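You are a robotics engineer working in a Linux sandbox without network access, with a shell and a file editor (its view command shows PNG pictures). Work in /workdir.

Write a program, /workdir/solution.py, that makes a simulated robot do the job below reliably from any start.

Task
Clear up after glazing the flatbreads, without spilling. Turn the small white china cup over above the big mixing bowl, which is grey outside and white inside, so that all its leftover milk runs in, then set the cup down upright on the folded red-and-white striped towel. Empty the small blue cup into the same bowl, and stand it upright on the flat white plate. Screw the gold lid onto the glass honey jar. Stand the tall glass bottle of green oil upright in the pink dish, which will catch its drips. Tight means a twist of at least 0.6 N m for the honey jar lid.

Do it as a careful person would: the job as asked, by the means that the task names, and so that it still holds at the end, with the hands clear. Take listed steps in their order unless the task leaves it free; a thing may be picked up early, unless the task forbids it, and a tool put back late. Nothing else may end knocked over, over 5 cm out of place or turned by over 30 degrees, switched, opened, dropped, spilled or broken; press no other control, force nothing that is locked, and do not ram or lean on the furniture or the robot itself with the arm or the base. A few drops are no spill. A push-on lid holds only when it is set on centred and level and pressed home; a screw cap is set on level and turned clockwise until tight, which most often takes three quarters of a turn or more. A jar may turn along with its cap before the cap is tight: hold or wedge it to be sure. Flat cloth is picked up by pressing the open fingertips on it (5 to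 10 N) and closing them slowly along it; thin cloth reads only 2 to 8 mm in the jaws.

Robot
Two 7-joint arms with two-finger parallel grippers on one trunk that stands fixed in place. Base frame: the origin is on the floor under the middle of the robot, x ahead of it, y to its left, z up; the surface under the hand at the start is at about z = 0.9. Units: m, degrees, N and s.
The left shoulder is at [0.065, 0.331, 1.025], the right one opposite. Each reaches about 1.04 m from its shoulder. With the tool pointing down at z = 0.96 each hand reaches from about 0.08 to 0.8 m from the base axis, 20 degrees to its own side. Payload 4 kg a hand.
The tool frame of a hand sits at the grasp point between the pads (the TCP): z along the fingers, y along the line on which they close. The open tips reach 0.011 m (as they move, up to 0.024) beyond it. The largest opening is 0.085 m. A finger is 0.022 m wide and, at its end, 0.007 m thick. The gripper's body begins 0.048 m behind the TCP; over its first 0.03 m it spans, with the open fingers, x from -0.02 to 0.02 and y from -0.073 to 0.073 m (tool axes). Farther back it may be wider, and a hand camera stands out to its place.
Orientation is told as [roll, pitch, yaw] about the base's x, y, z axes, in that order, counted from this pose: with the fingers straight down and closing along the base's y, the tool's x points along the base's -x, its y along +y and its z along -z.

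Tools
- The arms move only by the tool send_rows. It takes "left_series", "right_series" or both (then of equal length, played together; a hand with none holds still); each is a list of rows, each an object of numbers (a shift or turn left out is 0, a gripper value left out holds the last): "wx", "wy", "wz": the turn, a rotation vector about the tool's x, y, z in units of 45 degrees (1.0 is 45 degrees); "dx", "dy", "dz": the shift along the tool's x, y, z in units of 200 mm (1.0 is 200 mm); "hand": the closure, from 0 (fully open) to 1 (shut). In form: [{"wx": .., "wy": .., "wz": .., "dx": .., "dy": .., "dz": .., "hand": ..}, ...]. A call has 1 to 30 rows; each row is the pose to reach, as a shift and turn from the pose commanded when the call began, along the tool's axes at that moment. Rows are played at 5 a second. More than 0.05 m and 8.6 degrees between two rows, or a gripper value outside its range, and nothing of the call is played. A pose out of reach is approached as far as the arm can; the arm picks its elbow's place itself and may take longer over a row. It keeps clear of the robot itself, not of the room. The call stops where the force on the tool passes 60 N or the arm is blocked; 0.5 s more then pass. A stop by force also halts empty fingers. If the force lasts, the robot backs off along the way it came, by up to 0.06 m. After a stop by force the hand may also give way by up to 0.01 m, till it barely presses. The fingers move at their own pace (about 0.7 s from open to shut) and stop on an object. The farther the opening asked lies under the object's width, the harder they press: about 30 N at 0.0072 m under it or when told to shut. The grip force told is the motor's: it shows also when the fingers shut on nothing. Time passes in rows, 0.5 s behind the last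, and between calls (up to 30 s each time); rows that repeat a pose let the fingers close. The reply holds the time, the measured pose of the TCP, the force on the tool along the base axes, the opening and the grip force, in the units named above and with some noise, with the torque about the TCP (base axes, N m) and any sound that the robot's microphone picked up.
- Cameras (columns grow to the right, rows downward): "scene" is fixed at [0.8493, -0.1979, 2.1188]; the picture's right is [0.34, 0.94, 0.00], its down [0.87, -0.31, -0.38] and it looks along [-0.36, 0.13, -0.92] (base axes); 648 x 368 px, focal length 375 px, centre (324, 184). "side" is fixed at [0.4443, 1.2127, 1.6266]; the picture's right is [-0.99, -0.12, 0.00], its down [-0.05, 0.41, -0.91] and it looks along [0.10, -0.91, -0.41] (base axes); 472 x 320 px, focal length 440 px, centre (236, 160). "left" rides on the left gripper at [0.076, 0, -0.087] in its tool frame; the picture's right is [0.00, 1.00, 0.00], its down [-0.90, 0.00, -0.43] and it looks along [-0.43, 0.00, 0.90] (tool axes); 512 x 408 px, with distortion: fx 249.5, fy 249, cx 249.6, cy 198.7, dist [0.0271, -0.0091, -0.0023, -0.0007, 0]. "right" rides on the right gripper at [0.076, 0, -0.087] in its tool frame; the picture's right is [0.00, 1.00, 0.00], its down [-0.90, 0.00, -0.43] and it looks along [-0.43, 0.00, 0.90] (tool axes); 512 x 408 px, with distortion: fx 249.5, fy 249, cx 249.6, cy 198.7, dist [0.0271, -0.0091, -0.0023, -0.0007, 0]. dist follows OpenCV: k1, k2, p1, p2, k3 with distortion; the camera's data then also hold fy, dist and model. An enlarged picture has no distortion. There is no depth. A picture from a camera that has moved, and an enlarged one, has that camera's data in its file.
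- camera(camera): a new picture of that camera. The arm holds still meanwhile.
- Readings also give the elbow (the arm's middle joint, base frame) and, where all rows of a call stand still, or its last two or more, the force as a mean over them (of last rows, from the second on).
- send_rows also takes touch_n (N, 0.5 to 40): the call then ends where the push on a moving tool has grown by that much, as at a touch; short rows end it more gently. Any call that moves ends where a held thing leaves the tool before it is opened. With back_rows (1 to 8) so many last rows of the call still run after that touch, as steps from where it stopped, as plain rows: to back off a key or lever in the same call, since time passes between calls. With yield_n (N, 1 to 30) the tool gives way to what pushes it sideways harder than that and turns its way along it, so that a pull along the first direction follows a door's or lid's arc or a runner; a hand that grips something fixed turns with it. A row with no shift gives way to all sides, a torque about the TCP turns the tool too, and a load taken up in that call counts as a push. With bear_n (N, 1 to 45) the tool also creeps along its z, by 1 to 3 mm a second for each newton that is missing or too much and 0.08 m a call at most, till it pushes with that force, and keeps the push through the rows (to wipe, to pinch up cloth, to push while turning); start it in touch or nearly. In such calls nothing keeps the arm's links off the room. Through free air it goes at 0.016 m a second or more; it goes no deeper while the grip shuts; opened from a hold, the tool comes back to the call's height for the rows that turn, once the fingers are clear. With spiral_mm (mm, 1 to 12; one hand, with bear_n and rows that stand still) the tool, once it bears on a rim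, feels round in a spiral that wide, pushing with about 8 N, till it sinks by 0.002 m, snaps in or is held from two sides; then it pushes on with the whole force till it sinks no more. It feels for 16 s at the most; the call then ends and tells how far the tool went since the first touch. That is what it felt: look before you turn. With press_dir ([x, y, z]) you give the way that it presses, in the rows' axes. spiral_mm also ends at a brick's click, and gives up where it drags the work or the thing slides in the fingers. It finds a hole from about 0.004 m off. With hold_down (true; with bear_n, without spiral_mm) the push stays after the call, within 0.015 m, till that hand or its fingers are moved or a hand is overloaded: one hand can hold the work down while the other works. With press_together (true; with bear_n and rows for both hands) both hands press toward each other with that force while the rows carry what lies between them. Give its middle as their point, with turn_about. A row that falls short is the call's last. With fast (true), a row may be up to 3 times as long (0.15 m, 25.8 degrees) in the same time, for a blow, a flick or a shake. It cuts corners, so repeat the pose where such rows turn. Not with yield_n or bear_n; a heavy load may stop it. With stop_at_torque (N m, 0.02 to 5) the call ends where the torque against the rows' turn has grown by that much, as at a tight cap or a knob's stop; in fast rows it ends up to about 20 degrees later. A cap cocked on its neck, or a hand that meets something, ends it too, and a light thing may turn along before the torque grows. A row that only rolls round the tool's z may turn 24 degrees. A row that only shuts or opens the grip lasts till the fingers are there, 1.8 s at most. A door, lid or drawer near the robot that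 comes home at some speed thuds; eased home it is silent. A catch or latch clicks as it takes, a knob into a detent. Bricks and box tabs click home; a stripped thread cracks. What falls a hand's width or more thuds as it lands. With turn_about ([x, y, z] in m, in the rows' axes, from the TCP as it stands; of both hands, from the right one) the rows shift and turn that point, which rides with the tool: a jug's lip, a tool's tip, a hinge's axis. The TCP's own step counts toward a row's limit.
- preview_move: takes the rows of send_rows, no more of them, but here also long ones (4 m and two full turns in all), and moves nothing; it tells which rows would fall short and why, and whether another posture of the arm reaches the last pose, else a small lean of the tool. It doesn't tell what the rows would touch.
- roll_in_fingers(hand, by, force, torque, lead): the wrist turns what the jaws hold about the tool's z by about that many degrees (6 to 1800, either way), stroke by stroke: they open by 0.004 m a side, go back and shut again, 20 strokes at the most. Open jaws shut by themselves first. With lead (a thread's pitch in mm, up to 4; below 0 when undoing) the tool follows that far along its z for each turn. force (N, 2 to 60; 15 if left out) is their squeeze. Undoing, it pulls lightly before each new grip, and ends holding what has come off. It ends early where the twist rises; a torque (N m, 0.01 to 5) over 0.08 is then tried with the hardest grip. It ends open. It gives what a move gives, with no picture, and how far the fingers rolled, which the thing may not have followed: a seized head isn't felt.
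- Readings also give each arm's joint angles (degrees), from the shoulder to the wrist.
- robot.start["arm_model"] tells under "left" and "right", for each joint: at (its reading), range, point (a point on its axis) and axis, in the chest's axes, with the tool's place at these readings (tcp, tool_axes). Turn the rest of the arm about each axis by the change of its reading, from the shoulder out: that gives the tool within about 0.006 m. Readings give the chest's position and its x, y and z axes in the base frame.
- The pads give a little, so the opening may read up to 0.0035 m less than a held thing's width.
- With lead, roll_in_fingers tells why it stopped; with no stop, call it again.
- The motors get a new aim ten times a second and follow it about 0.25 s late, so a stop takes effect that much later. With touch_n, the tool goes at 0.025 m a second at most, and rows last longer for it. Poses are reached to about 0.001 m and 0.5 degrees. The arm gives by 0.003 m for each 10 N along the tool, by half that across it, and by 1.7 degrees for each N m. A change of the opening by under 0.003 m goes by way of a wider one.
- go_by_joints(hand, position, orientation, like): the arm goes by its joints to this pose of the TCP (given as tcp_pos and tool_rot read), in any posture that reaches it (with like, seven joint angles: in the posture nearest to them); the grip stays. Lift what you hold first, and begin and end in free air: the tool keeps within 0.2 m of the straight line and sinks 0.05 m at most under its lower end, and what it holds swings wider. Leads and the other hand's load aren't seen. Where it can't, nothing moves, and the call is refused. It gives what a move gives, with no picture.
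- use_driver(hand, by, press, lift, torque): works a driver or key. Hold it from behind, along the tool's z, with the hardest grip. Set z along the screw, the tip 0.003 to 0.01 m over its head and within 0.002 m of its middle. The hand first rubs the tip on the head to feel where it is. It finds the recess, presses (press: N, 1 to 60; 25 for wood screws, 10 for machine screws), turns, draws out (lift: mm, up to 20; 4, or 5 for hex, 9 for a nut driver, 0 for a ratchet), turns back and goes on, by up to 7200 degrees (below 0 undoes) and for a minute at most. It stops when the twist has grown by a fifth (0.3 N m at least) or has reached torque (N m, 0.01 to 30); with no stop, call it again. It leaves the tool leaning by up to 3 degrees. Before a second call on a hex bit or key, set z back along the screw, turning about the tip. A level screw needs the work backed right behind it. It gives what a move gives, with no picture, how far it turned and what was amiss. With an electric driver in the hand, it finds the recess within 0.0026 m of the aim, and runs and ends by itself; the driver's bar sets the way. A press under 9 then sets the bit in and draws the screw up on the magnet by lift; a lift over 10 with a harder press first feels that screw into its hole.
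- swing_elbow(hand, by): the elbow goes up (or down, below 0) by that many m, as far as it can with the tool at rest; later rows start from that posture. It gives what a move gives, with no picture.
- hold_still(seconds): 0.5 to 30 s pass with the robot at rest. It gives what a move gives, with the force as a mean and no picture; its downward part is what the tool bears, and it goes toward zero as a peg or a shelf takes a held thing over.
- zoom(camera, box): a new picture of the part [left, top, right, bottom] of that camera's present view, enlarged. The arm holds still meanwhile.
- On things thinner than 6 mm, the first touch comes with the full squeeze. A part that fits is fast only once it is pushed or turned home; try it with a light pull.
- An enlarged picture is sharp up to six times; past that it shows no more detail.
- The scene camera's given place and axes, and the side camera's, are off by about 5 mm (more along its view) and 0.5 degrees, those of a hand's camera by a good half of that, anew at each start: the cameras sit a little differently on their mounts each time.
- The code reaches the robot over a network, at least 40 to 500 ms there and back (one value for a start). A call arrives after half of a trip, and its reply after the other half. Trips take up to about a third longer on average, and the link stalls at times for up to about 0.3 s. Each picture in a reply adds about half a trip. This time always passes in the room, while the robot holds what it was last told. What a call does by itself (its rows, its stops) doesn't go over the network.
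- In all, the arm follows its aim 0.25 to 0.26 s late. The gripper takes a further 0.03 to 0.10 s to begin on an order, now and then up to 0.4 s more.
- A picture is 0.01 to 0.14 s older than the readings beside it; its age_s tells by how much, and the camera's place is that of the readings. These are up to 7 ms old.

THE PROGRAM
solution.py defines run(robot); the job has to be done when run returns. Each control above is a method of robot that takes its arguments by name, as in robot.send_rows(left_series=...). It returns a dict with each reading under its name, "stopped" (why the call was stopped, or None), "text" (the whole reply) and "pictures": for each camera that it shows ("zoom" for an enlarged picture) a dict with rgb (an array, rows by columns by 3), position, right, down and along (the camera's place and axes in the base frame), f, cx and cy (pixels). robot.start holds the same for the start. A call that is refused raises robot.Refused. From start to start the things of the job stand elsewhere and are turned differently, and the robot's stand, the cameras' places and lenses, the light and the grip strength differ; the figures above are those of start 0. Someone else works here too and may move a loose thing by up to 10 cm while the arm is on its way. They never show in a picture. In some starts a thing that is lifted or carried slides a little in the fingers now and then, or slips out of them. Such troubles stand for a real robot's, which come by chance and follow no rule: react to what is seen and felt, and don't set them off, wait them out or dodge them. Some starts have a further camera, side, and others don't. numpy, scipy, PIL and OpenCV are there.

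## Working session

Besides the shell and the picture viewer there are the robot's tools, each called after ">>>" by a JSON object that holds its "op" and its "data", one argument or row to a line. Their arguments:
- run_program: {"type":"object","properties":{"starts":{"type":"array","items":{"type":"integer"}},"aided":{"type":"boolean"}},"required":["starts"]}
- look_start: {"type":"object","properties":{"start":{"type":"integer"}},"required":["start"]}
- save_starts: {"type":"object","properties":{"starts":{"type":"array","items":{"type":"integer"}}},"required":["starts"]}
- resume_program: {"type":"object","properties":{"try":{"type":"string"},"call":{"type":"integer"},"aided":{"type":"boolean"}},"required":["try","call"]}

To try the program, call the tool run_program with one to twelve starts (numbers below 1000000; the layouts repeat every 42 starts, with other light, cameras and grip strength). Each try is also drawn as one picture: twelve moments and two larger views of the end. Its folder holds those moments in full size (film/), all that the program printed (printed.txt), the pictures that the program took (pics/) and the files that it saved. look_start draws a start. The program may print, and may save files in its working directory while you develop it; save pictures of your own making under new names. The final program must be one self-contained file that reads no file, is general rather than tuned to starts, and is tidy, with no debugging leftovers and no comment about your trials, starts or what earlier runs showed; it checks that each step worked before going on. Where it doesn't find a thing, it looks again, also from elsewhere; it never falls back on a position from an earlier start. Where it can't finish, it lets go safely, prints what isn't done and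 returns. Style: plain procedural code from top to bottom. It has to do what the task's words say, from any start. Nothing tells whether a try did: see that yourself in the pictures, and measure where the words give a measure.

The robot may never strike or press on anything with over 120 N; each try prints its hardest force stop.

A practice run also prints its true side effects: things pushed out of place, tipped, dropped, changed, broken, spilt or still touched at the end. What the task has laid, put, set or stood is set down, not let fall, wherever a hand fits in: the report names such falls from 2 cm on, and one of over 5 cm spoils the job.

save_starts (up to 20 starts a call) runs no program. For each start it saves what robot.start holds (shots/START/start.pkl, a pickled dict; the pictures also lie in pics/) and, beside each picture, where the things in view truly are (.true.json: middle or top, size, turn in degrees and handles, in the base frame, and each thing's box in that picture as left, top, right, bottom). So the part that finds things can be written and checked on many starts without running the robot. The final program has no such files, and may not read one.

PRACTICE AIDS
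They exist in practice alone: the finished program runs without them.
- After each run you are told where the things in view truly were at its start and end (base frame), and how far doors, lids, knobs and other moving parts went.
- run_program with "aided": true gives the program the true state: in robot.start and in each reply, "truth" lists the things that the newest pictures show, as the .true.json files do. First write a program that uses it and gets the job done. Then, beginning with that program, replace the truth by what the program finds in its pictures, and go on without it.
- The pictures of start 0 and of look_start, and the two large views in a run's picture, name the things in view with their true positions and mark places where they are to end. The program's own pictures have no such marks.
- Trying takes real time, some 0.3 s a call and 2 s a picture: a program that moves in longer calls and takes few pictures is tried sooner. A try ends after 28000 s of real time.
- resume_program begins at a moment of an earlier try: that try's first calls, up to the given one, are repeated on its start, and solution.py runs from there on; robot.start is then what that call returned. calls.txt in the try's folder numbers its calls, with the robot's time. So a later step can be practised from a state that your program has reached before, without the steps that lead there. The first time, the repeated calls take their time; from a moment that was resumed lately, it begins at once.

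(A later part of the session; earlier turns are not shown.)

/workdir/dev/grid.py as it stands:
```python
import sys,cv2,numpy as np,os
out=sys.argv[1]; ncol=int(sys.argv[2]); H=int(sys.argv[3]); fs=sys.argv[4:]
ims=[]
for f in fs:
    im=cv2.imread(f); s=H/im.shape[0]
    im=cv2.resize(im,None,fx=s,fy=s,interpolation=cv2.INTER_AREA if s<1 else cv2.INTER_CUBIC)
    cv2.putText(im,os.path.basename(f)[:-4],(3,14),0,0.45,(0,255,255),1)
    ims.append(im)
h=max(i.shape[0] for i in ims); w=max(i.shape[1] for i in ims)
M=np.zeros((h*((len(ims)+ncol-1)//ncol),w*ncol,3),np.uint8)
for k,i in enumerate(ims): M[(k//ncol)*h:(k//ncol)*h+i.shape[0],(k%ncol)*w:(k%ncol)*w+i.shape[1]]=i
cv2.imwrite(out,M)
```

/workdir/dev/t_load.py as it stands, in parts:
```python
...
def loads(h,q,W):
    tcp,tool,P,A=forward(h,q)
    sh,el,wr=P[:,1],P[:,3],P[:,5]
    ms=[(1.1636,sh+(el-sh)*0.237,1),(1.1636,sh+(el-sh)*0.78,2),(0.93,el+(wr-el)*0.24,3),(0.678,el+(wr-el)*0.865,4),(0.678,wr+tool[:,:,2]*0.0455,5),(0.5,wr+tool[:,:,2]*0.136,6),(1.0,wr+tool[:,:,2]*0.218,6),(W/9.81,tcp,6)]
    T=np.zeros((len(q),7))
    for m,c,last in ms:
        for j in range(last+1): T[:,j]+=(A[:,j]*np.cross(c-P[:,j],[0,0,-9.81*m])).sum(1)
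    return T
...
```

```bash
cd /workdir; cut -c1-230 runs/013_start3/log.txt | head -120
```

```text
1 t8.3 draw_back/go_to_posture l 0 p [0.1674, 0.5562, 1.3086] r [0.2, 17.9, -114.9] F [0.9, 0.0, -0.3] T [-0.02, 0.0, 0.0] w 0.0851 q [-60, -15, 2, 72, 1, 105, -2] 
2 t16.6 draw_back/go_to_posture r 0 p [0.167, -0.5563, 1.3081] r [0.1, 18.0, 115.0] F [0.3, -1.1, 1.1] T [-0.01, 0.0, -0.01] w 0.0853 q [-61, -15, 2, 72, 1, 105, -2] 
   look spot dish scene 3 err [-5.   8.3] score 0.94 off 447
   look spot dish sceneZ 4 err [-3.3  8.4] score 0.98 off 0
   look spot bowl scene 3 err [-3.5  5.9] score 0.75 off 187
   look spot bowl sceneZ 5 err [-2.8  8.3] score 0.84 off 0
   look spot towel scene 3 err [ 1.4 11.4] score 0.86 off 362
   look spot towel sceneZ 6 err [-2.9  9. ] score 0.96 off 0
   look spot plate scene 3 err [-3.8  9.5] score 0.77 off 264
   look spot plate sceneZ 7 err [-3.2  8.5] score 0.85 off 0
   look spot bottle scene 3 err [-11.1   9.9] score 0.65 off 423
   look spot bottle sceneZ 8 err [-13.5  10.6] score 0.67 off 0
   look spot jar scene 3 err [-4.1  9.1] score 0.75 off 447
   look spot jar sceneZ 9 err [-4.6  8.4] score 0.70 off 0
   look spot lid scene 3 err [-2.6  7.4] score 0.77 off 427
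   look spot lid sceneZ 10 err [-6.3  7.7] score 0.91 off 0
   look spot white cup scene 3 err [247.7 -50.5] score 0.74 off 502
   look spot white cup sceneZ 11 err [-4.1  9.7] score 0.84 off 0
   look spot blue cup scene 3 err [12.7 17.5] score 0.74 off 293
   look spot blue cup sceneZ 12 err [-2.3  9. ] score 0.90 off 0
   look spot white cup sceneZ 14 err [-4.5 10.1] score 0.81 off 0
   look spot towel sceneZ 15 err [0.3 8. ] score 0.95 off 0
   look spot bowl sceneZ 16 err [-3.1  8.3] score 0.81 off 0
   look spot bottle sceneZ 17 err [-13.6  10.4] score 0.68 off 0
18 t24.1 go_to_posture/go_to_posture r 0 p [0.522, -0.3274, 1.1947] r [18.8, 20.7, -149.2] F [0.3, -0.5, 0.1] T [0.03, -0.01, 0.0] w 0.0853 q [-25, 3, -32, 84, 11, 68, 18] 
19 t26.7 go_to_posture/go_to_posture r 0 p [0.2825, 0.2109, 1.132] r [34.0, 31.5, -49.3] F [0.0, 0.1, 0.4] T [-0.01, 0.0, 0.02] w 0.0853 q [14, 20, -63, 95, 20, 31, 39] 
20 t29.4 travel/go_to_posture r 0 p [0.2501, 0.1579, 1.0094] r [0.3, 55.1, -59.7] F [0.1, -0.8, 0.4] T [-0.01, 0.0, -0.01] w 0.0853 q [-4, 63, -90, 106, 33, 34, 39] 
== ENTER white cup right cost 249 [  0.281   0.182   1.006 120.     55.      0.   ] [0.001 0.039 0.006]
   look spot white cup right 21 err [-5.2 -1.1] score 0.70 off 0
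22 t30.9 run/clear_cup r 3 p [0.223, 0.1907, 0.9787] r [0.3, 55.0, -59.7] F [-0.9, 0.1, -0.7] T [0.0, 0.02, -0.02] w 0.0337 q [2, 63, -83, 107, 35, 26, 36] 
23 t32.9 run/clear_cup r 7 p [0.2238, 0.1913, 0.9491] r [0.2, 55.1, -59.8] F [0.6, 0.4, 0.1] T [-0.02, 0.02, 0.01] w 0.0337 q [3, 65, -80, 108, 37, 22, 37] 
24 t34.0 grip/set_fingers r 1 p [0.2241, 0.1912, 0.9494] r [0.4, 55.0, -59.8] F [0.5, 0.0, 1.3] T [0.03, -0.09, -0.02] w 0.0091 q [3, 64, -80, 108, 37, 22, 37] 
25 t37.5 run/clear_cup r 14 p [0.2244, 0.1905, 1.1138] r [-0.1, 55.0, -60.1] F [0.3, 1.2, -2.6] T [-0.11, 0.06, 0.02] w 0.0087 q [0, 54, -96, 95, 27, 42, 34] 
26 t43.8 run/clear_cup r 28 p [0.4223, -0.2873, 1.1127] r [-0.1, 55.2, -150.0] F [0.7, 0.7, -2.0] T [0.04, 0.07, -0.02] w 0.0066 q [-114, 40, -128, 131, 28, 23, 3] 
   look spot bowl right 27 err [-0.  -2.8] score 0.62 off 0
28 t45.9 run/clear_cup r 6 p [0.5251, -0.2296, 1.1137] r [0.1, 55.0, -150.0] F [-0.7, -0.5, -2.5] T [0.01, 0.1, -0.01] w 0.0066 q [-88, 25, -105, 122, 26, 13, 1] 
29 t52.5 run/clear_cup r 30 p [0.5768, -0.2885, 1.164] r [-112.8, -77.1, 167.5] F [-0.8, -0.6, -1.7] T [-0.1, -0.03, -0.01] w 0.0066 q [-76, 74, -93, 111, -38, 22, -56] 
30 t55.6 run/clear_cup r 0 p [0.5769, -0.2885, 1.1636] r [-112.3, -77.0, 166.9] F [0.4, 0.5, -2.1] T [-0.13, -0.03, 0.03] w 0.0066 q [-76, 74, -93, 111, -38, 22, -56] 
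31 t61.0 run/clear_cup r 24 p [0.5116, -0.2598, 1.1129] r [-0.5, 55.1, -100.3] F [-0.1, 0.0, -1.2] T [-0.02, 0.1, -0.02] w 0.0053 q [-61, 72, -114, 90, 33, 71, 42] 
32 t63.8 run/clear_cup r 11 p [0.3473, -0.1219, 1.1126] r [-0.4, 54.9, -64.4] F [0.3, 0.3, -2.2] T [-0.07, 0.04, 0.02] w 0.0048 q [-43, 72, -118, 99, 25, 75, 47] 
   look spot towel right 33 err [-8.5 -1.9] score 0.40 off 0
34 t68.5 run/clear_cup r 20 p [0.2807, 0.0131, 0.9873] r [0.0, 55.1, -64.0] F [-0.4, 0.5, -1.2] T [-0.05, 0.05, -0.01] w 0.0048 q [-28, 71, -99, 119, 38, 41, 40] 
!!!! Trying to empty the white cup into the bowl and stand it on the towel: the white cup has slipped.
35 t69.7 release/set_fingers r 1 p [0.2809, 0.0132, 0.9866] r [0.0, 55.1, -63.9] F [0.6, -0.6, 0.8] T [0.02, 0.0, -0.01] w 0.0342 q [-28, 71, -99, 119, 38, 40, 40] 
36 t71.1 run/clear_off r 4 p [0.2817, 0.0135, 1.0578] r [0.1, 55.0, -63.9] F [-0.7, 0.0, -0.5] T [0.0, 0.0, 0.02] w 0.0342 q [-29, 66, -107, 112, 31, 48, 38] 
37 t72.2 clear_off/set_fingers r 1 p [0.2816, 0.0137, 1.0575] r [0.0, 55.1, -64.0] F [-0.3, -0.5, -0.9] T [0.02, -0.03, 0.04] w 0.0853 q [-29, 66, -107, 112, 31, 48, 38] 
38 t74.8 travel/go_to_posture r 0 p [0.6296, -0.1241, 1.1337] r [21.4, 25.5, -94.2] F [0.3, 0.2, -0.8] T [0.0, 0.04, 0.01] w 0.0853 q [-27, 36, -74, 73, 33, 61, 40] 
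39 t77.4 go_to_posture/go_to_posture r 0 p [0.4844, -0.5051, 1.1933] r [15.1, 10.9, -168.7] F [0.2, -0.3, -0.3] T [0.0, -0.02, -0.02] w 0.0853 q [-45, 10, -36, 73, 16, 83, 21] 
40 t79.8 go_to_posture/go_to_posture r 0 p [0.166, -0.5559, 1.3079] r [-0.4, 18.0, 114.6] F [0.3, 0.2, -0.4] T [-0.01, 0.0, 0.02] w 0.0853 q [-64, -15, 1, 72, 0, 105, -1] 
   MOVED white cup [0.375, -0.087, 1.075] -> [0.304, 0.05, 0.94] tilt 0
   look spot white cup sceneZ 42 err [-51.3 115.7] score 0.17 off 173
   look spot white cup scene 41 err [-7.3 10.3] score 0.68 off 377
   look spot white cup sceneZ 43 err [-9.8  8. ] score 0.85 off 0
   look spot towel sceneZ 44 err [-2.6  9.8] score 0.60 off 4
   look spot bowl sceneZ 45 err [-3.1  8.2] score 0.81 off 0
   look spot bottle sceneZ 46 err [-12.9  11.9] score 0.68 off 5
47 t85.5 travel/go_to_posture r 0 p [0.5373, -0.1682, 1.2982] r [21.2, 34.6, -108.7] F [-0.3, -0.6, 0.3] T [0.0, 0.06, -0.02] w 0.0853 q [-49, 10, -71, 69, -3, 70, 47] 
48 t88.2 travel/go_to_posture r 0 p [0.3493, 0.0148, 1.009] r [-0.3, 54.9, -75.3] F [0.0, 0.9, -0.7] T [0.03, -0.02, -0.03] w 0.0853 q [-32, 50, -81, 114, -3, 32, 74] 
== ENTER white cup right cost 32 [3.100e-01 1.000e-02 1.006e+00 1.050e+02 5.500e+01 0.000e+00] [ 0.001 -0.039  0.006]
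   look spot white cup right 49 err [-3.   7.6] score 0.66 off 4
50 t89.7 run/clear_cup r 3 p [0.3423, 0.0545, 0.9794] r [0.3, 55.0, -74.6] F [-0.1, 0.1, -0.3] T [-0.02, 0.0, -0.02] w 0.0342 q [-24, 53, -76, 115, -2, 24, 74] 
51 t91.6 run/clear_cup r 7 p [0.3433, 0.055, 0.9596] r [0.3, 54.9, -74.6] F [-0.3, 0.9, 0.0] T [-0.03, 0.03, -0.01] w 0.0342 q [-23, 55, -74, 116, 0, 22, 74] {'stopped': "stopped in row 7 (right hand): the force on the tool change
!!!! Trying to empty the white cup into the bowl and stand it on the towel: the fingers came down on the white cup.
52 t93.0 run/clear_off r 4 p [0.3425, 0.0545, 1.0291] r [0.5, 54.9, -74.5] F [-0.4, 0.1, -0.3] T [0.01, 0.0, 0.02] w 0.0342 q [-26, 48, -81, 111, -4, 31, 70] 
53 t94.2 clear_off/set_fingers r 1 p [0.3425, 0.0545, 1.0293] r [0.4, 54.9, -74.6] F [-0.6, -0.5, 0.8] T [0.02, 0.0, -0.01] w 0.085 q [-26, 48, -81, 111, -4, 31, 70] 
54 t97.0 travel/go_to_posture r 0 p [0.4492, -0.0768, 1.116] r [-18.0, 23.2, -137.0] F [0.2, 0.3, -0.6] T [0.04, 0.0, -0.02] w 0.085 q [-13, 13, -37, 88, -19, 67, 30] 
55 t100.1 travel/go_to_posture r 0 p [0.1659, -0.5561, 1.3087] r [0.0, 17.9, 115.1] F [0.0, -0.6, 0.2] T [0.01, 0.02, -0.02] w 0.085 q [-62, -15, 2, 72, 1, 105, -1] 
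   look spot white cup sceneZ 57 err [-10.7   8.3] score 0.83 off 1
   look spot towel sceneZ 58 err [-1.1 10.5] score 0.61 off 4
   look spot bowl sceneZ 59 err [-3.1  8.4] score 0.82 off 0
   look spot bottle sceneZ 60 err [-13.   11.2] score 0.68 off 4
61 t104.3 travel/go_to_posture r 0 p [0.4435, -0.0876, 1.1228] r [-34.9, 27.7, -146.2] F [0.3, -0.1, 0.8] T [-0.02, 0.0, 0.02] w 0.085 q [-30, 16, -44, 94, -34, 68, 42] 
62 t107.3 travel/go_to_posture r 0 p [0.294, -0.0096, 1.0088] r [0.1, 55.0, -59.8] F [0.0, -0.7, 0.3] T [-0.02, -0.01, -0.02] w 0.085 q [-32, 51, -80, 113, -6, 45, 86] 
== ENTER white cup right cost 33 [3.250e-01 1.500e-02 1.006e+00 1.200e+02 5.500e+01 0.000e+00] [0.001 0.039 0.006]
   look spot white cup right 63 err [-2.1 11.6] score 0.66 off 0
64 t109.3 run/clear_cup r 3 p [0.2741, 0.0254, 0.9786] r [-0.3, 55.1, -60.5] F [0.5, 0.3, -1.2] T [0.01, 0.02, 0.01] w 0.0335 q [-25, 53, -77, 116, -6, 35, 85] 
65 t111.2 run/clear_cup r 7 p [0.2739, 0.0254, 0.9592] r [-0.2, 55.0, -60.4] F [0.2, 0.1, -0.1] T [0.01, 0.01, 0.01] w 0.0335 q [-24, 54, -75, 118, -4, 33, 86] {'stopped': "stopped in row 7 (right hand): the force on the tool chan
!!!! Trying to empty the white cup into the bowl and stand it on the towel: the fingers came down on the white cup.
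66 t112.6 run/clear_off r 4 p [0.2728, 0.026, 1.0297] r [-0.1, 54.8, -60.1] F [-0.1, -0.3, -0.2] T [-0.04, -0.01, 0.01] w 0.0335 q [-27, 48, -82, 113, -8, 42, 82] 
67 t114.0 clear_off/set_fingers r 1 p [0.2728, 0.0262, 1.0295] r [-0.2, 54.9, -60.1] F [0.2, -0.3, -0.1] T [0.01, 0.02, -0.03] w 0.0855 q [-27, 48, -82, 113, -8, 42, 82] 
68 t116.4 travel/go_to_posture r 0 p [0.6042, 0.0412, 1.1922] r [-6.6, 55.8, -121.8] F [0.2, 0.0, -0.3] T [0.0, 0.0, -0.03] w 0.0855 q [-11, 28, -46, 78, -24, 40, 50] 
69 t118.8 go_to_posture/go_to_posture r 0 p [0.5441, -0.4055, 1.2287] r [-2.2, 30.3, -171.8] F [1.8, -0.5, 0.1] T [0.03, 0.1, 0.0] w 0.0855 q [-35, 6, -20, 75, -13, 73, 26] 
70 t121.2 go_to_posture/go_to_posture r 0 p [0.1663, -0.5559, 1.3083] r [0.0, 18.2, 114.9] F [0.4, 0.4, 0.5] T [-0.04, 0.01, 0.01] w 0.0855 q [-61, -15, 2, 72, 1, 105, -2] 
   look spot white cup sceneZ 72 err [-10.6   8. ] score 0.83 off 0
   look spot towel sceneZ 73 err [0.4 7.8] score 0.61 off 0
   look spot bowl sceneZ 74 err [-3.1  8.3] score 0.81 off 0
   look spot bottle sceneZ 75 err [-13.6  10.4] score 0.68 off 0
76 t126.3 travel/go_to_posture r 0 p [0.615, -0.1797, 1.1624] r [0.3, 49.8, -124.9] F [-0.6, -0.7, 1.0] T [0.02, 0.02, 0.0] w 0.0855 q [-44, 25, -58, 86, -20, 47, 60] 
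77 t128.9 travel/go_to_posture r 0 p [0.2787, -0.0043, 1.0086] r [0.0, 55.0, -75.1] F [-0.4, -0.6, 0.2] T [0.01, -0.01, 0.01] w 0.0855 q [-39, 45, -85, 126, -14, 26, 82] 
== ENTER white cup right cost 33 [3.150e-01 1.100e-02 1.006e+00 1.050e+02 5.500e+01 0.000e+00] [0.001 0.039 0.006]
   look spot white cup right 78 err [-1.6  6.2] score 0.64 off 0
79 t130.3 run/clear_cup r 3 p [0.2686, 0.0346, 0.9794] r [-0.1, 55.1, -75.2] F [0.3, -0.2, -0.5] T [-0.01, -0.04, 0.02] w 0.0334 q [-28, 47, -80, 128, -14, 15, 81] 
80 t132.2 run/clear_cup r 7 p [0.2692, 0.034, 0.9595] r [0.0, 55.0, -75.2] F [-0.1, 0.5, 0.6] T [0.02, 0.01, 0.03] w 0.0334 q [-26, 50, -78, 130, -12, 12, 82] {'stopped': "stopped in row 7 (right hand): the force on the tool chang
!!!! Trying to empty the white cup into the bowl and stand it on the towel: the fingers came down on the white cup.
81 t133.6 run/clear_off r 4 p [0.2683, 0.0336, 1.0295] r [0.0, 54.9, -75.3] F [0.9, 0.4, 0.4] T [0.01, 0.01, 0.02] w 0.0334 q [-33, 41, -87, 124, -16, 24, 77] 
82 t134.9 clear_off/set_fingers r 1 p [0.2682, 0.0337, 1.0292] r [-0.1, 55.0, -75.3] F [0.5, -0.4, -0.1] T [0.0, -0.03, -0.01] w 0.0851 q [-33, 41, -87, 124, -16, 24, 77] 
83 t137.3 go_to_posture/go_to_posture r 0 p [0.5917, -0.278, 1.1808] r [14.4, 39.9, -133.5] F [-0.4, 0.4, 0.2] T [-0.02, 0.0, -0.04] w 0.0851 q [-52, 9, -54, 90, -13, 46, 48] 
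84 t139.6 go_to_posture/go_to_posture r 0 p [0.3606, -0.4907, 1.5858] r [53.6, 64.4, -166.3] F [0.9, -0.3, -0.6] T [0.02, -0.03, 0.01] w 0.0851 q [-66, -23, -20, 57, -8, 69, 18] 
85 t142.2 travel/go_to_posture r 0 p [0.1667, -0.5562, 1.3076] r [-0.3, 17.9, 114.7] F [0.4, -0.3, -0.2] T [0.0, 0.0, 0.01] w 0.0851 q [-63, -15, 1, 72, 0, 105, -1] 
   look spot blue cup sceneZ 87 err [-7.1  7.4] score 0.85 off 1
   look spot plate sceneZ 88 err [-2.8  8.4] score 0.83 off 2
   look spot bowl sceneZ 89 err [-3.2  8.3] score 0.81 off 0
   look spot bottle sceneZ 90 err [-13.6  10.4] score 0.68 off 0
91 t148.1 go_to_posture/go_to_posture r 0 p [0.4758, -0.5202, 1.1873] r [19.8, 39.8, 137.4] F [-0.6, 0.4, -0.5] T [-0.01, -0.01, -0.05] w 0.0851 q [-2, 5, -4, 91, 44, 75, -61] 
92 t151.9 go_to_posture/go_to_posture r 0 p [0.4619, 0.0994, 1.0087] r [-0.2, 55.2, -165.0] F [-1.0, 0.2, -0.3] T [-0.02, -0.02, 0.0] w 0.0851 q [59, 25, -10, 110, 89, 44, -121] 
== ENTER blue cup right cost 244 [ 0.457  0.138  1.006 15.    55.     0.   ] [ 0.001 -0.039  0.006]
   look spot blue cup right 93 err [-1.  -5.2] score 0.73 off 1
94 t153.4 run/clear_cup r 3 p [0.4998, 0.1027, 0.9788] r [-0.1, 55.1, -165.0] F [-0.2, 0.6, 0.2] T [-0.01, 0.02, -0.05] w 0.0343 q [56, 30, -8, 109, 95, 41, -126] 
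95 t155.4 run/clear_cup r 7 p [0.5004, 0.1049, 0.9492] r [-0.1, 55.1, -165.0] F [-0.1, -1.1, 0.0] T [-0.01, 0.01, 0.02] w 0.0343 q [56, 33, -8, 110, 101, 42, -133] 
96 t156.5 grip/set_fingers r 1 p [0.5001, 0.1051, 0.9496] r [-0.2, 55.1, -164.9] F [0.4, 0.7, 0.8] T [0.02, 0.01, 0.03] w 0.0095 q [56, 33, -8, 110, 101, 42, -133] 
97 t160.1 run/clear_cup r 14 p [0.4997, 0.1045, 1.1131] r [0.2, 55.1, -164.8] F [0.6, -0.4, -2.4] T [-0.11, -0.03, 0.0] w 0.009 q [52, 19, -14, 96, 70, 46, -92] 
98 t164.6 run/clear_cup r 19 p [0.4488, -0.1771, 1.113] r [0.3, 54.9, 123.3] F [-1.0, -0.3, -1.9] T [-0.03, 0.11, -0.01] w 0.008 q [54, 22, -2, 92, 50, 94, -122] 
   look spot bowl right 99 err [  0.4 -10.6] score 0.62 off 3
100 t166.6 run/clear_cup r 6 p [0.514, -0.2745, 1.1135] r [0.2, 54.9, 123.3] F [0.3, 0.9, -3.2] T [-0.05, 0.07, 0.0] w 0.008 q [42, 18, 3, 97, 54, 80, -114] 
101 t170.7 run/clear_cup r 17 p [0.5525, -0.2687, 1.133] r [69.5, 9.6, -125.4] F [0.7, -0.2, -1.8] T [0.01, 0.01, 0.0] w 0.008 q [39, 11, -2, 118, 84, 65, -45] 
102 t174.7 run/clear_cup r 17 p [0.5646, -0.2217, 1.1632] r [113.5, -76.9, -145.1] F [-0.3, -0.6, -1.3] T [0.08, -0.02, 0.01] w 0.008 q [49, 27, 1, 119, 101, 89, 20] 
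103 t177.8 run/clear_cup r 0 p [0.5646, -0.2217, 1.1629] r [113.7, -76.9, -145.3] F [1.4, 0.2, -2.5] T [0.08, -0.03, -0.01] w 0.008 q [49, 27, 1, 120, 101, 89, 20] 
104 t183.2 run/clear_cup r 23 p [0.5395, -0.2961, 1.1139] r [0.3, 55.1, 173.1] F [-0.8, -0.4, -1.8] T [-0.05, 0.07, 0.03] w 0.008 q [25, -6, 9, 124, 69, 22, -81] 
105 t187.6 run/clear_cup r 19 p [0.7844, -0.0232, 1.1116] r [-0.4, 54.8, -151.5] F [0.9, -0.2, -1.1] T [-0.08, -0.05, -0.03] w 0.0066 q [2, 38, -34, 71, 34, 23, -16] 
   look spot plate right 106 err [-44.6  42.3] score 0.48 off 2
```

View /workdir/runs/013_start3/film.png

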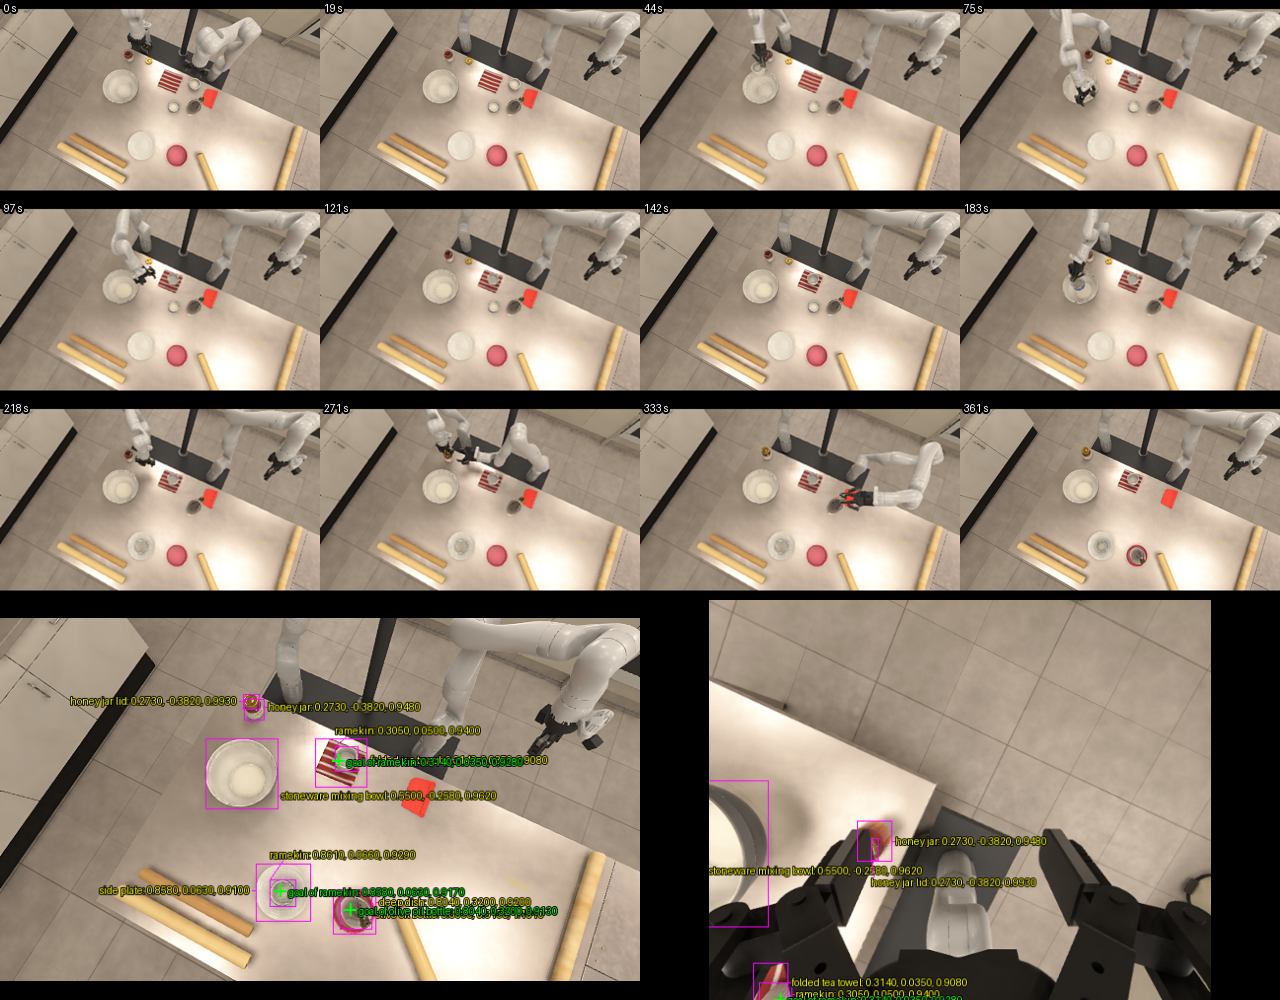

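```bash
cd /workdir; ls runs/013_start3/pics | grep png | tr '\n' ' '; echo; for s in 0 3 8 12 17 21 30 39; do echo -n "$s: "; grep -E "clear_cup|grip" runs/013_start$s/log.txt | grep -o " w [0-9.]*" | awk '{w=$2*1000; if(w<20) printf "%.1f ", w; else if (l<20) printf "| "; l=w}'; echo; done; python3 dev/grid.py v/a.png 3 408 runs/013_start3/pics/*_right.png
```

```text
000_left.png 000_right.png 000_scene.png 000_side.png 005_scene.png 006_zoom.png 007_zoom.png 008_zoom.png 009_zoom.png 010_zoom.png 011_zoom.png 012_zoom.png 013_zoom.png 014_zoom.png 015_scene.png 016_zoom.png 017_zoom.png 018_zoom.png 019_zoom.png 025_right.png 033_right.png 041_right.png 051_scene.png 052_zoom.png 053_zoom.png 054_zoom.png 055_zoom.png 056_zoom.png 060_right.png 069_scene.png 070_zoom.png 071_zoom.png 072_zoom.png 073_zoom.png 077_right.png 087_scene.png 088_zoom.png 089_zoom.png 090_zoom.png 091_zoom.png 095_right.png 104_scene.png 105_zoom.png 106_zoom.png 107_zoom.png 108_zoom.png 112_right.png 119_right.png 128_right.png 135_right.png 136_right.png 141_scene.png 142_zoom.png 143_zoom.png 144_zoom.png 149_right.png 150_right.png 151_zoom.png 153_right.png 154_zoom.png 162_right.png 163_right.png 164_zoom.png 199_scene.png 200_zoom.png 201_zoom.png 205_left.png 211_zoom.png 213_zoom.png 224_scene.png 225_zoom.png 226_zoom.png 227_scene.png 
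0: | 9.2 9.2 9.2 9.2 9.2 9.2 9.2 9.2 9.2 9.2 9.2 | 9.3 9.3 9.3 9.3 9.3 9.3 9.3 9.3 9.3 9.3 9.3 | 
3: | 9.1 8.7 6.6 6.6 6.6 6.6 5.3 4.8 4.8 | 9.5 9.0 8.0 8.0 8.0 8.0 8.0 8.0 6.6 6.6 6.6 | 
8: | 9.5 9.3 9.3 9.3 9.3 8.4 8.4 8.4 8.4 7.4 7.4 7.4 | 9.1 9.1 6.3 6.3 6.3 6.7 6.7 6.3 6.3 6.3 6.3 | 9.7 | 
12: | 9.2 9.2 9.2 9.2 9.2 9.2 9.2 9.2 9.2 9.2 | 9.3 8.8 8.8 8.8 8.8 8.8 8.8 8.8 8.8 8.8 8.8 | 
17: | 9.2 9.2 9.2 9.2 9.2 8.2 8.2 8.2 7.9 7.9 7.9 7.9 | 9.5 9.1 9.1 9.1 9.1 9.1 9.1 8.2 8.2 8.2 8.2 | 9.1 | 
21: | 9.9 9.1 9.1 9.1 8.6 8.6 8.6 7.4 7.4 7.1 7.1 | 8.7 8.7 8.7 8.7 8.7 8.7 8.7 8.7 8.7 8.7 8.7 | 
30: | 9.4 9.1 9.1 9.1 9.1 9.1 9.1 9.1 9.1 9.1 9.1 | 9.3 9.3 9.3 9.3 9.3 9.3 9.3 9.3 9.3 9.3 9.3 | 7.5 | 
39: | 9.1 9.1 9.1 9.1 9.1 9.1 9.1 9.1 9.1 9.1 9.1 | 9.7 9.4 9.4 8.7 8.7 8.7 8.5 8.5 8.5 8.5 | 9.9 | 
```

View /workdir/v/a.png

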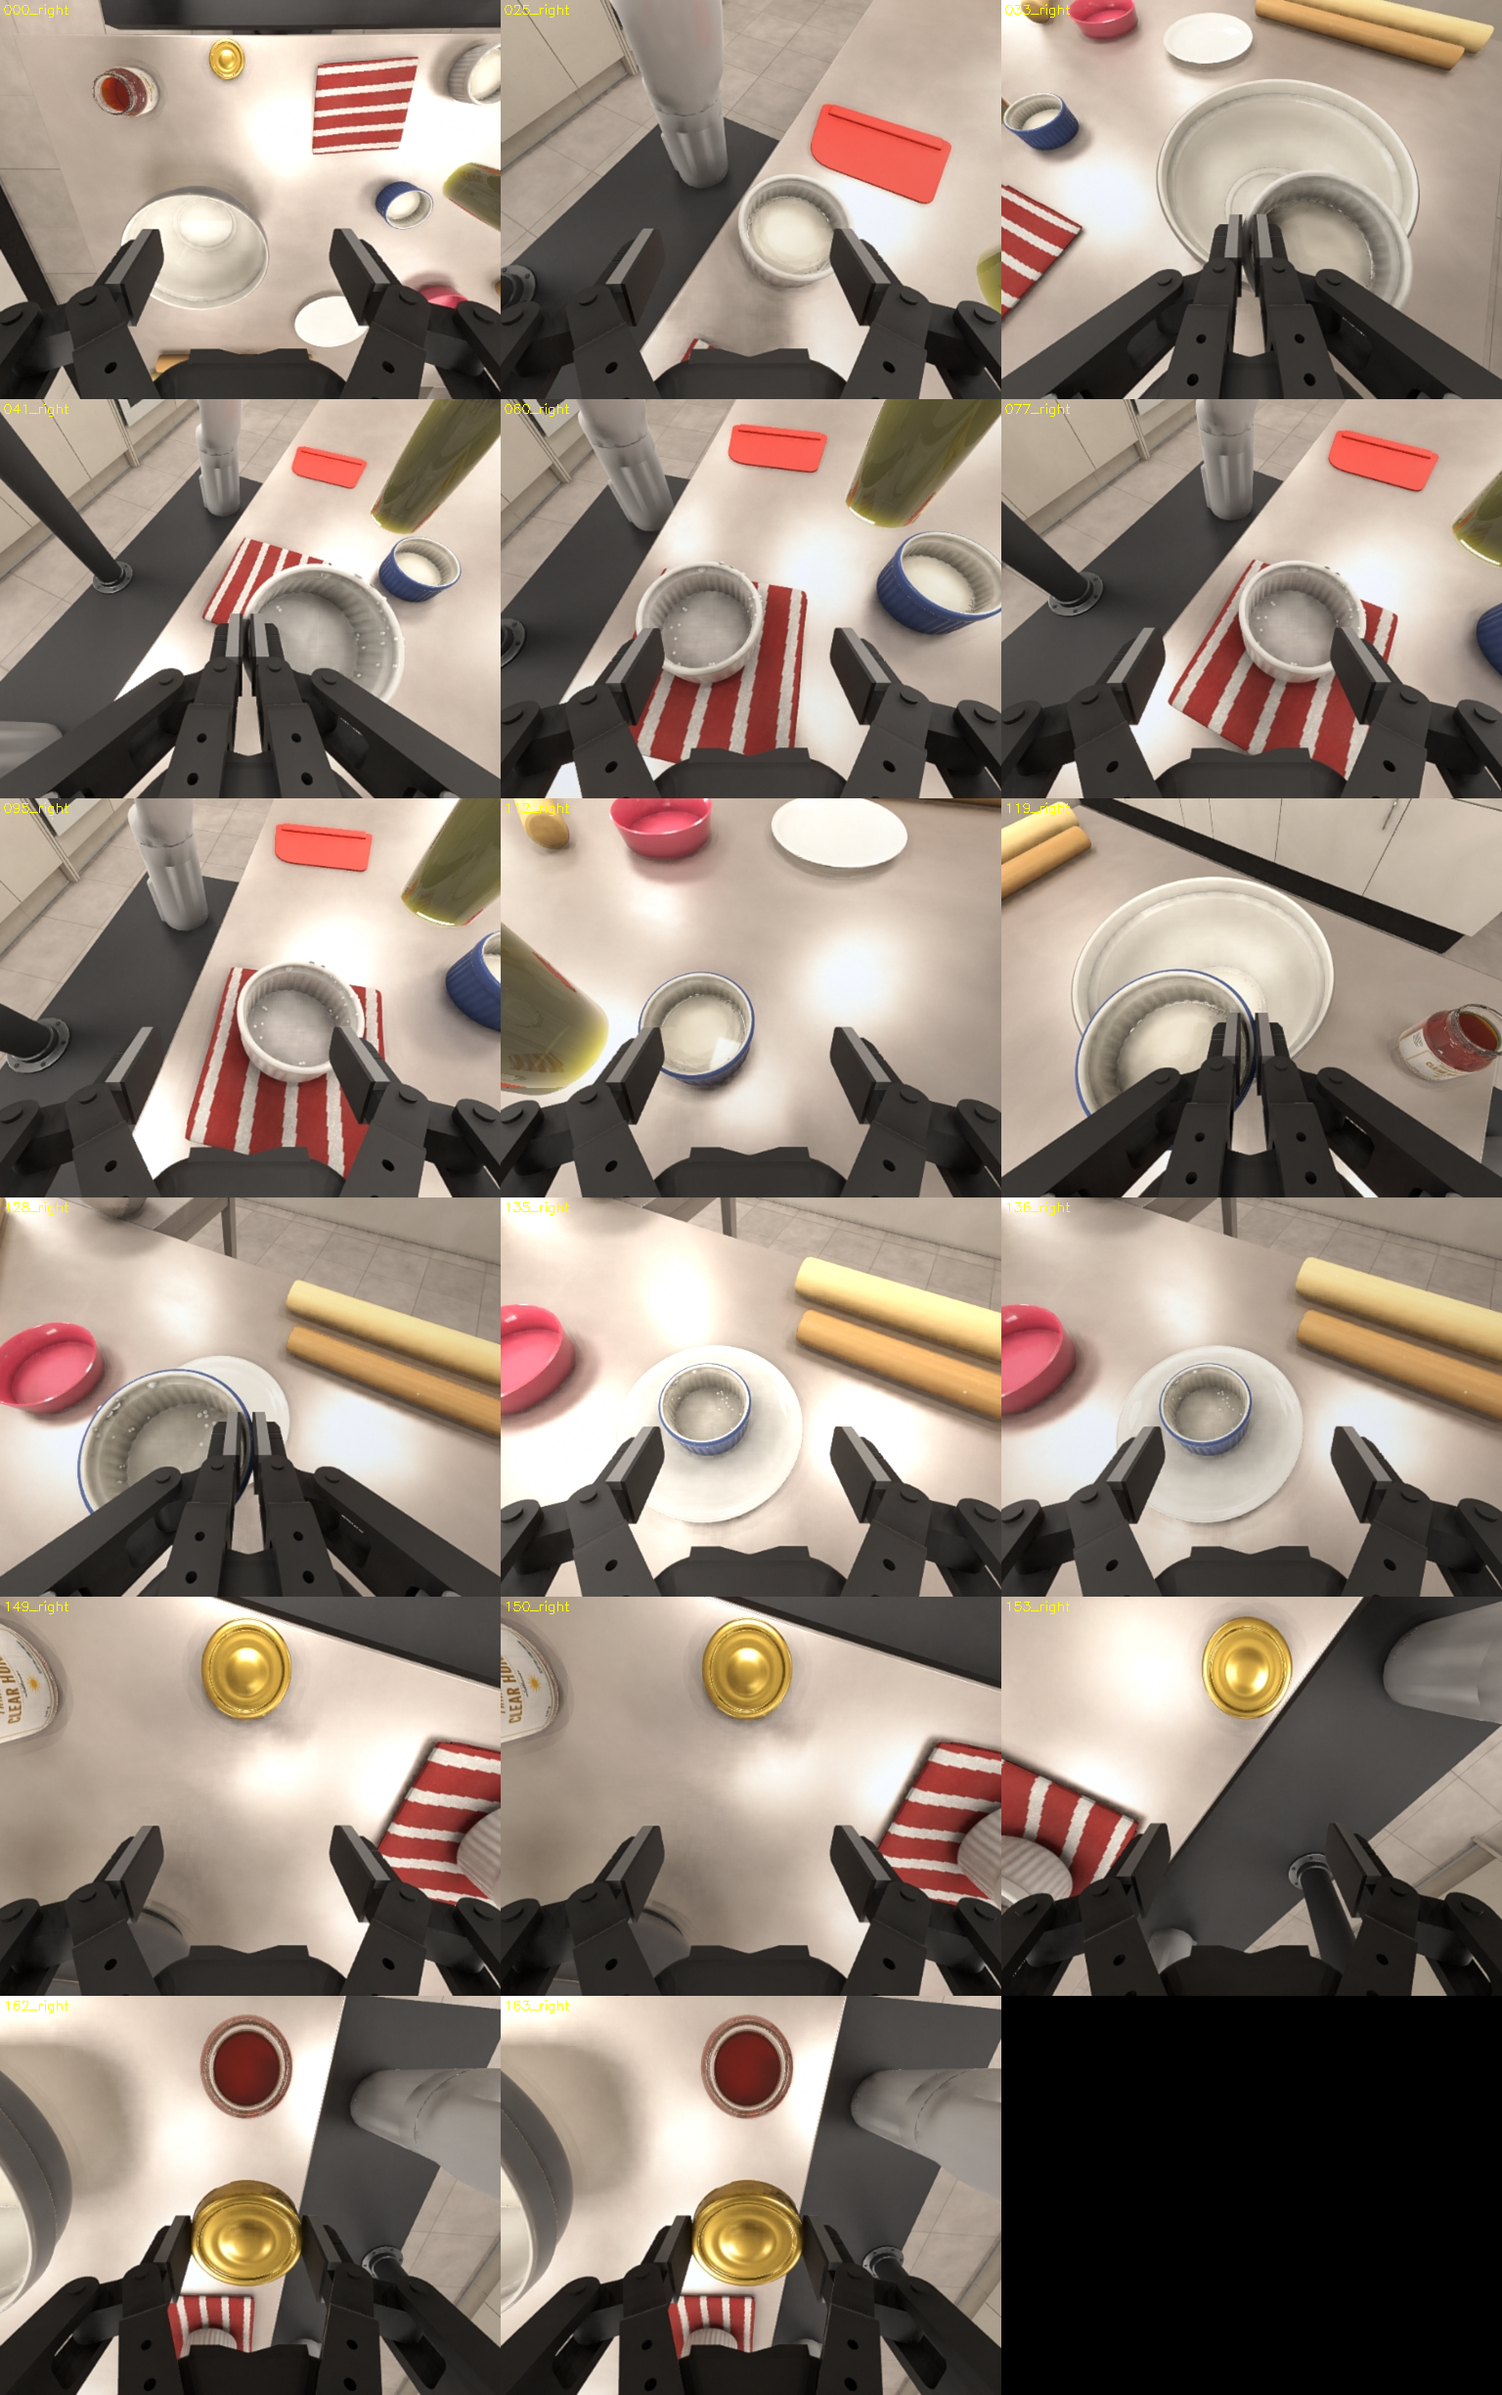

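```bash
cd /workdir; cat > dev/t_held.py <<'E'
import json,re,sys,glob,numpy as np
from scipy.spatial.transform import Rotation
np.set_printoptions(precision=1,suppress=True,linewidth=200)
for run in sys.argv[1:]:
    L={}
    for l in open(run+'/log.txt'):
        m=re.match(r'(\d+) t\S+ (\S+) (.) \d+ p (\[.*?\]) r (\[.*?\]) F (\[.*?\]) T (\[.*?\]) w (\S+)',l)
        if m: L[int(m[1])]=(m[2],np.array(eval(m[4])),np.array(eval(m[5])),float(m[8]))
    seen=set(); print(run)
    for l in open(run+'/looks.jsonl'):
        d=json.loads(l); ks=[k for k in L if k<d['n']]
        if not ks or max(ks) in seen: continue
        seen.add(max(ks)); fn,p,r,w=L[max(ks)]; R=Rotation.from_euler('xyz',r,degrees=True).as_matrix()@np.diag([-1,1,-1])
        for n,t in d['truth'].items():
            if t[2]>0.93 and n!='lid' or n=='lid' and t[2]>1.0: print('   ',d['n'],n,'w %.1f'%(w*1000),'xy rel',((np.array(t[:2])-p[:2])@np.array([R[:2,1],[R[1,1],-R[0,1]]]).T)*1000,'foot %.1f'%((t[2]-p[2])*1000),'tilt',t[3])
E
python3 dev/t_held.py runs/013_start*
```

```text
runs/013_start0
    28 white cup w 9.2 xy rel [-39.1  -6.2] foot -52.4 tilt 2
    34 white cup w 9.2 xy rel [-39.5  -6.5] foot -51.7 tilt 2
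    59 blue cup w 9.3 xy rel [-38.9  -6.8] foot -52.6 tilt 1
    66 blue cup w 9.3 xy rel [-38.8  -6.4] foot -51.7 tilt 1
    94 lid w 59.4 xy rel [ 0.2 -0.2] foot -21.1 tilt 0
    141 bottle w 29.6 xy rel [ 0.1 -3.8] foot -338.9 tilt 0
    143 bottle w 29.6 xy rel [ 0.8 -1.5] foot -338.6 tilt 0
runs/013_start12
    27 white cup w 9.2 xy rel [39.4 -7.5] foot -52.4 tilt 2
    33 white cup w 9.2 xy rel [39.8 -7.1] foot -52.1 tilt 2
    57 blue cup w 8.8 xy rel [39.9 -7.6] foot -53.5 tilt 3
    64 blue cup w 8.8 xy rel [39.6 -7.4] foot -52.7 tilt 2
    93 lid w 58.8 xy rel [-0.4  2.2] foot -22.3 tilt 0
    122 lid w 85.5 xy rel [-311.4  261.9] foot -249.9 tilt 0
    127 lid w 85.0 xy rel [ 399.  -563.3] foot -250.3 tilt 0
    133 lid w 85.0 xy rel [471.  601.8] foot -249.8 tilt 0
    138 lid w 85.0 xy rel [ 398.2 -564.3] foot -249.8 tilt 0
    144 lid w 85.0 xy rel [470.7 602.1] foot -249.8 tilt 0
    149 lid w 85.0 xy rel [ 470.4 -486. ] foot -250.1 tilt 0
    154 bottle w 30.1 xy rel [ 0.7 -4.5] foot -338.8 tilt 0
    154 lid w 30.1 xy rel [ 470.8 -360.9] foot -236.8 tilt 0
    156 bottle w 30.1 xy rel [ 0.2 -4.1] foot -340.2 tilt 0
    156 lid w 30.1 xy rel [660.7 354.8] foot -236.2 tilt 0
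    168 lid w 84.6 xy rel [471.1 602.1] foot -250.2 tilt 0
runs/013_start17
    28 white cup w 9.2 xy rel [38.8 -5.3] foot -52.6 tilt 2
    35 white cup w 7.9 xy rel [ 39.5 -12.2] foot -59.7 tilt 8
    58 blue cup w 9.1 xy rel [-39.7  -7. ] foot -52.5 tilt 2
    65 blue cup w 8.2 xy rel [-41.3  -9.8] foot -56.3 tilt 4
    93 lid w 58.4 xy rel [ 0.3 -0.6] foot -20.0 tilt 1
    153 bottle w 30.1 xy rel [ 0.  -4.5] foot -338.5 tilt 0
    155 bottle w 30.3 xy rel [ 0.8 -3.7] foot -340.1 tilt 0
runs/013_start21
    28 white cup w 9.1 xy rel [-38.4  -7.1] foot -52.4 tilt 2
    35 white cup w 7.4 xy rel [-39.4 -11.3] foot -58.9 tilt 6
    58 blue cup w 8.7 xy rel [-40.1  -7.9] foot -52.2 tilt 2
    65 blue cup w 8.7 xy rel [-40.5  -7.1] foot -51.8 tilt 2
    94 lid w 58.3 xy rel [-0.2 -0.5] foot -21.3 tilt 0
    134 bottle w 30.3 xy rel [-0.8 -8.7] foot -337.8 tilt 0
    136 bottle w 30.3 xy rel [ 1.9 -7.1] foot -339.7 tilt 0
runs/013_start3
    27 white cup w 6.6 xy rel [ 40.7 -13. ] foot -64.7 tilt 8
    33 white cup w 4.8 xy rel [ 40.2 -19.3] foot -74.6 tilt 14
    99 blue cup w 8.0 xy rel [-38.9  -8.5] foot -56.0 tilt 3
    106 blue cup w 6.6 xy rel [-39.4  -9.8] foot -58.6 tilt 4
    136 lid w 59.2 xy rel [-0.2  1.2] foot -21.4 tilt 0
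    178 bottle w 29.6 xy rel [ 0.1 -5.1] foot -338.3 tilt 0
    180 bottle w 29.6 xy rel [-1.7 -6.2] foot -338.2 tilt 1
runs/013_start30
    26 white cup w 9.1 xy rel [-39.7  -6.5] foot -51.9 tilt 2
    33 white cup w 9.1 xy rel [-39.2  -6.7] foot -52.8 tilt 2
    60 blue cup w 9.3 xy rel [38.3 -7.2] foot -53.4 tilt 2
    66 blue cup w 9.3 xy rel [38.8 -6.7] foot -52.9 tilt 2
    94 lid w 59.7 xy rel [-0.2 -0.1] foot -20.6 tilt 0
    125 lid w 85.1 xy rel [-371.5 -121.5] foot -248.6 tilt 0
    128 lid w 85.1 xy rel [ 758.4 -423.1] foot 58.3 tilt 0
    138 lid w 85.3 xy rel [801.3 804.4] foot -249.8 tilt 0
    143 lid w 85.3 xy rel [ 484.3 -701. ] foot -249.0 tilt 0
    148 bottle w 29.5 xy rel [ 1.  -2.8] foot -337.6 tilt 0
    148 lid w 29.5 xy rel [ 486.7 -572.7] foot -235.6 tilt 0
    150 bottle w 29.5 xy rel [ 0.6 -0.3] foot -339.5 tilt 1
    150 lid w 29.5 xy rel [883.7 109.6] foot -236.5 tilt 0
    161 lid w 85.5 xy rel [805.2 799.8] foot -249.5 tilt 0
    169 lid w 60.1 xy rel [782. 299.] foot 68.6 tilt 0
    176 lid w 59.8 xy rel [802.8 803.4] foot -249.2 tilt 0
runs/013_start39
    27 white cup w 9.1 xy rel [-39.4  -6.8] foot -51.1 tilt 1
    34 white cup w 9.1 xy rel [-40.2  -6.9] foot -51.9 tilt 1
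    59 blue cup w 9.4 xy rel [38.9 -6.3] foot -52.7 tilt 2
    65 blue cup w 8.5 xy rel [40.2 -9.2] foot -57.1 tilt 5
    93 lid w 59.4 xy rel [-0.1  0.7] foot -21.3 tilt 0
    143 bottle w 29.9 xy rel [ 0.2 -6. ] foot -336.6 tilt 1
    145 bottle w 29.9 xy rel [ 1.2 -5. ] foot -336.1 tilt 0
runs/013_start8
    29 white cup w 9.3 xy rel [-39.5  -6.8] foot -52.0 tilt 2
    36 white cup w 7.4 xy rel [-38.8 -11.9] foot -60.8 tilt 8
    60 blue cup w 6.3 xy rel [-40.5 -11. ] foot -63.2 tilt 5
    67 blue cup w 6.3 xy rel [-41.  -10.8] foot -62.9 tilt 6
    95 lid w 58.8 xy rel [-0.   1.8] foot -20.8 tilt 0
    135 bottle w 29.5 xy rel [-0.2 -4.4] foot -338.3 tilt 0
    137 bottle w 29.5 xy rel [-0.3 -4.3] foot -338.6 tilt 0
    173 bottle w 29.6 xy rel [-0.4 -5.2] foot -338.8 tilt 0
    175 bottle w 29.6 xy rel [ 1.2 -4.4] foot -339.8 tilt 0
```

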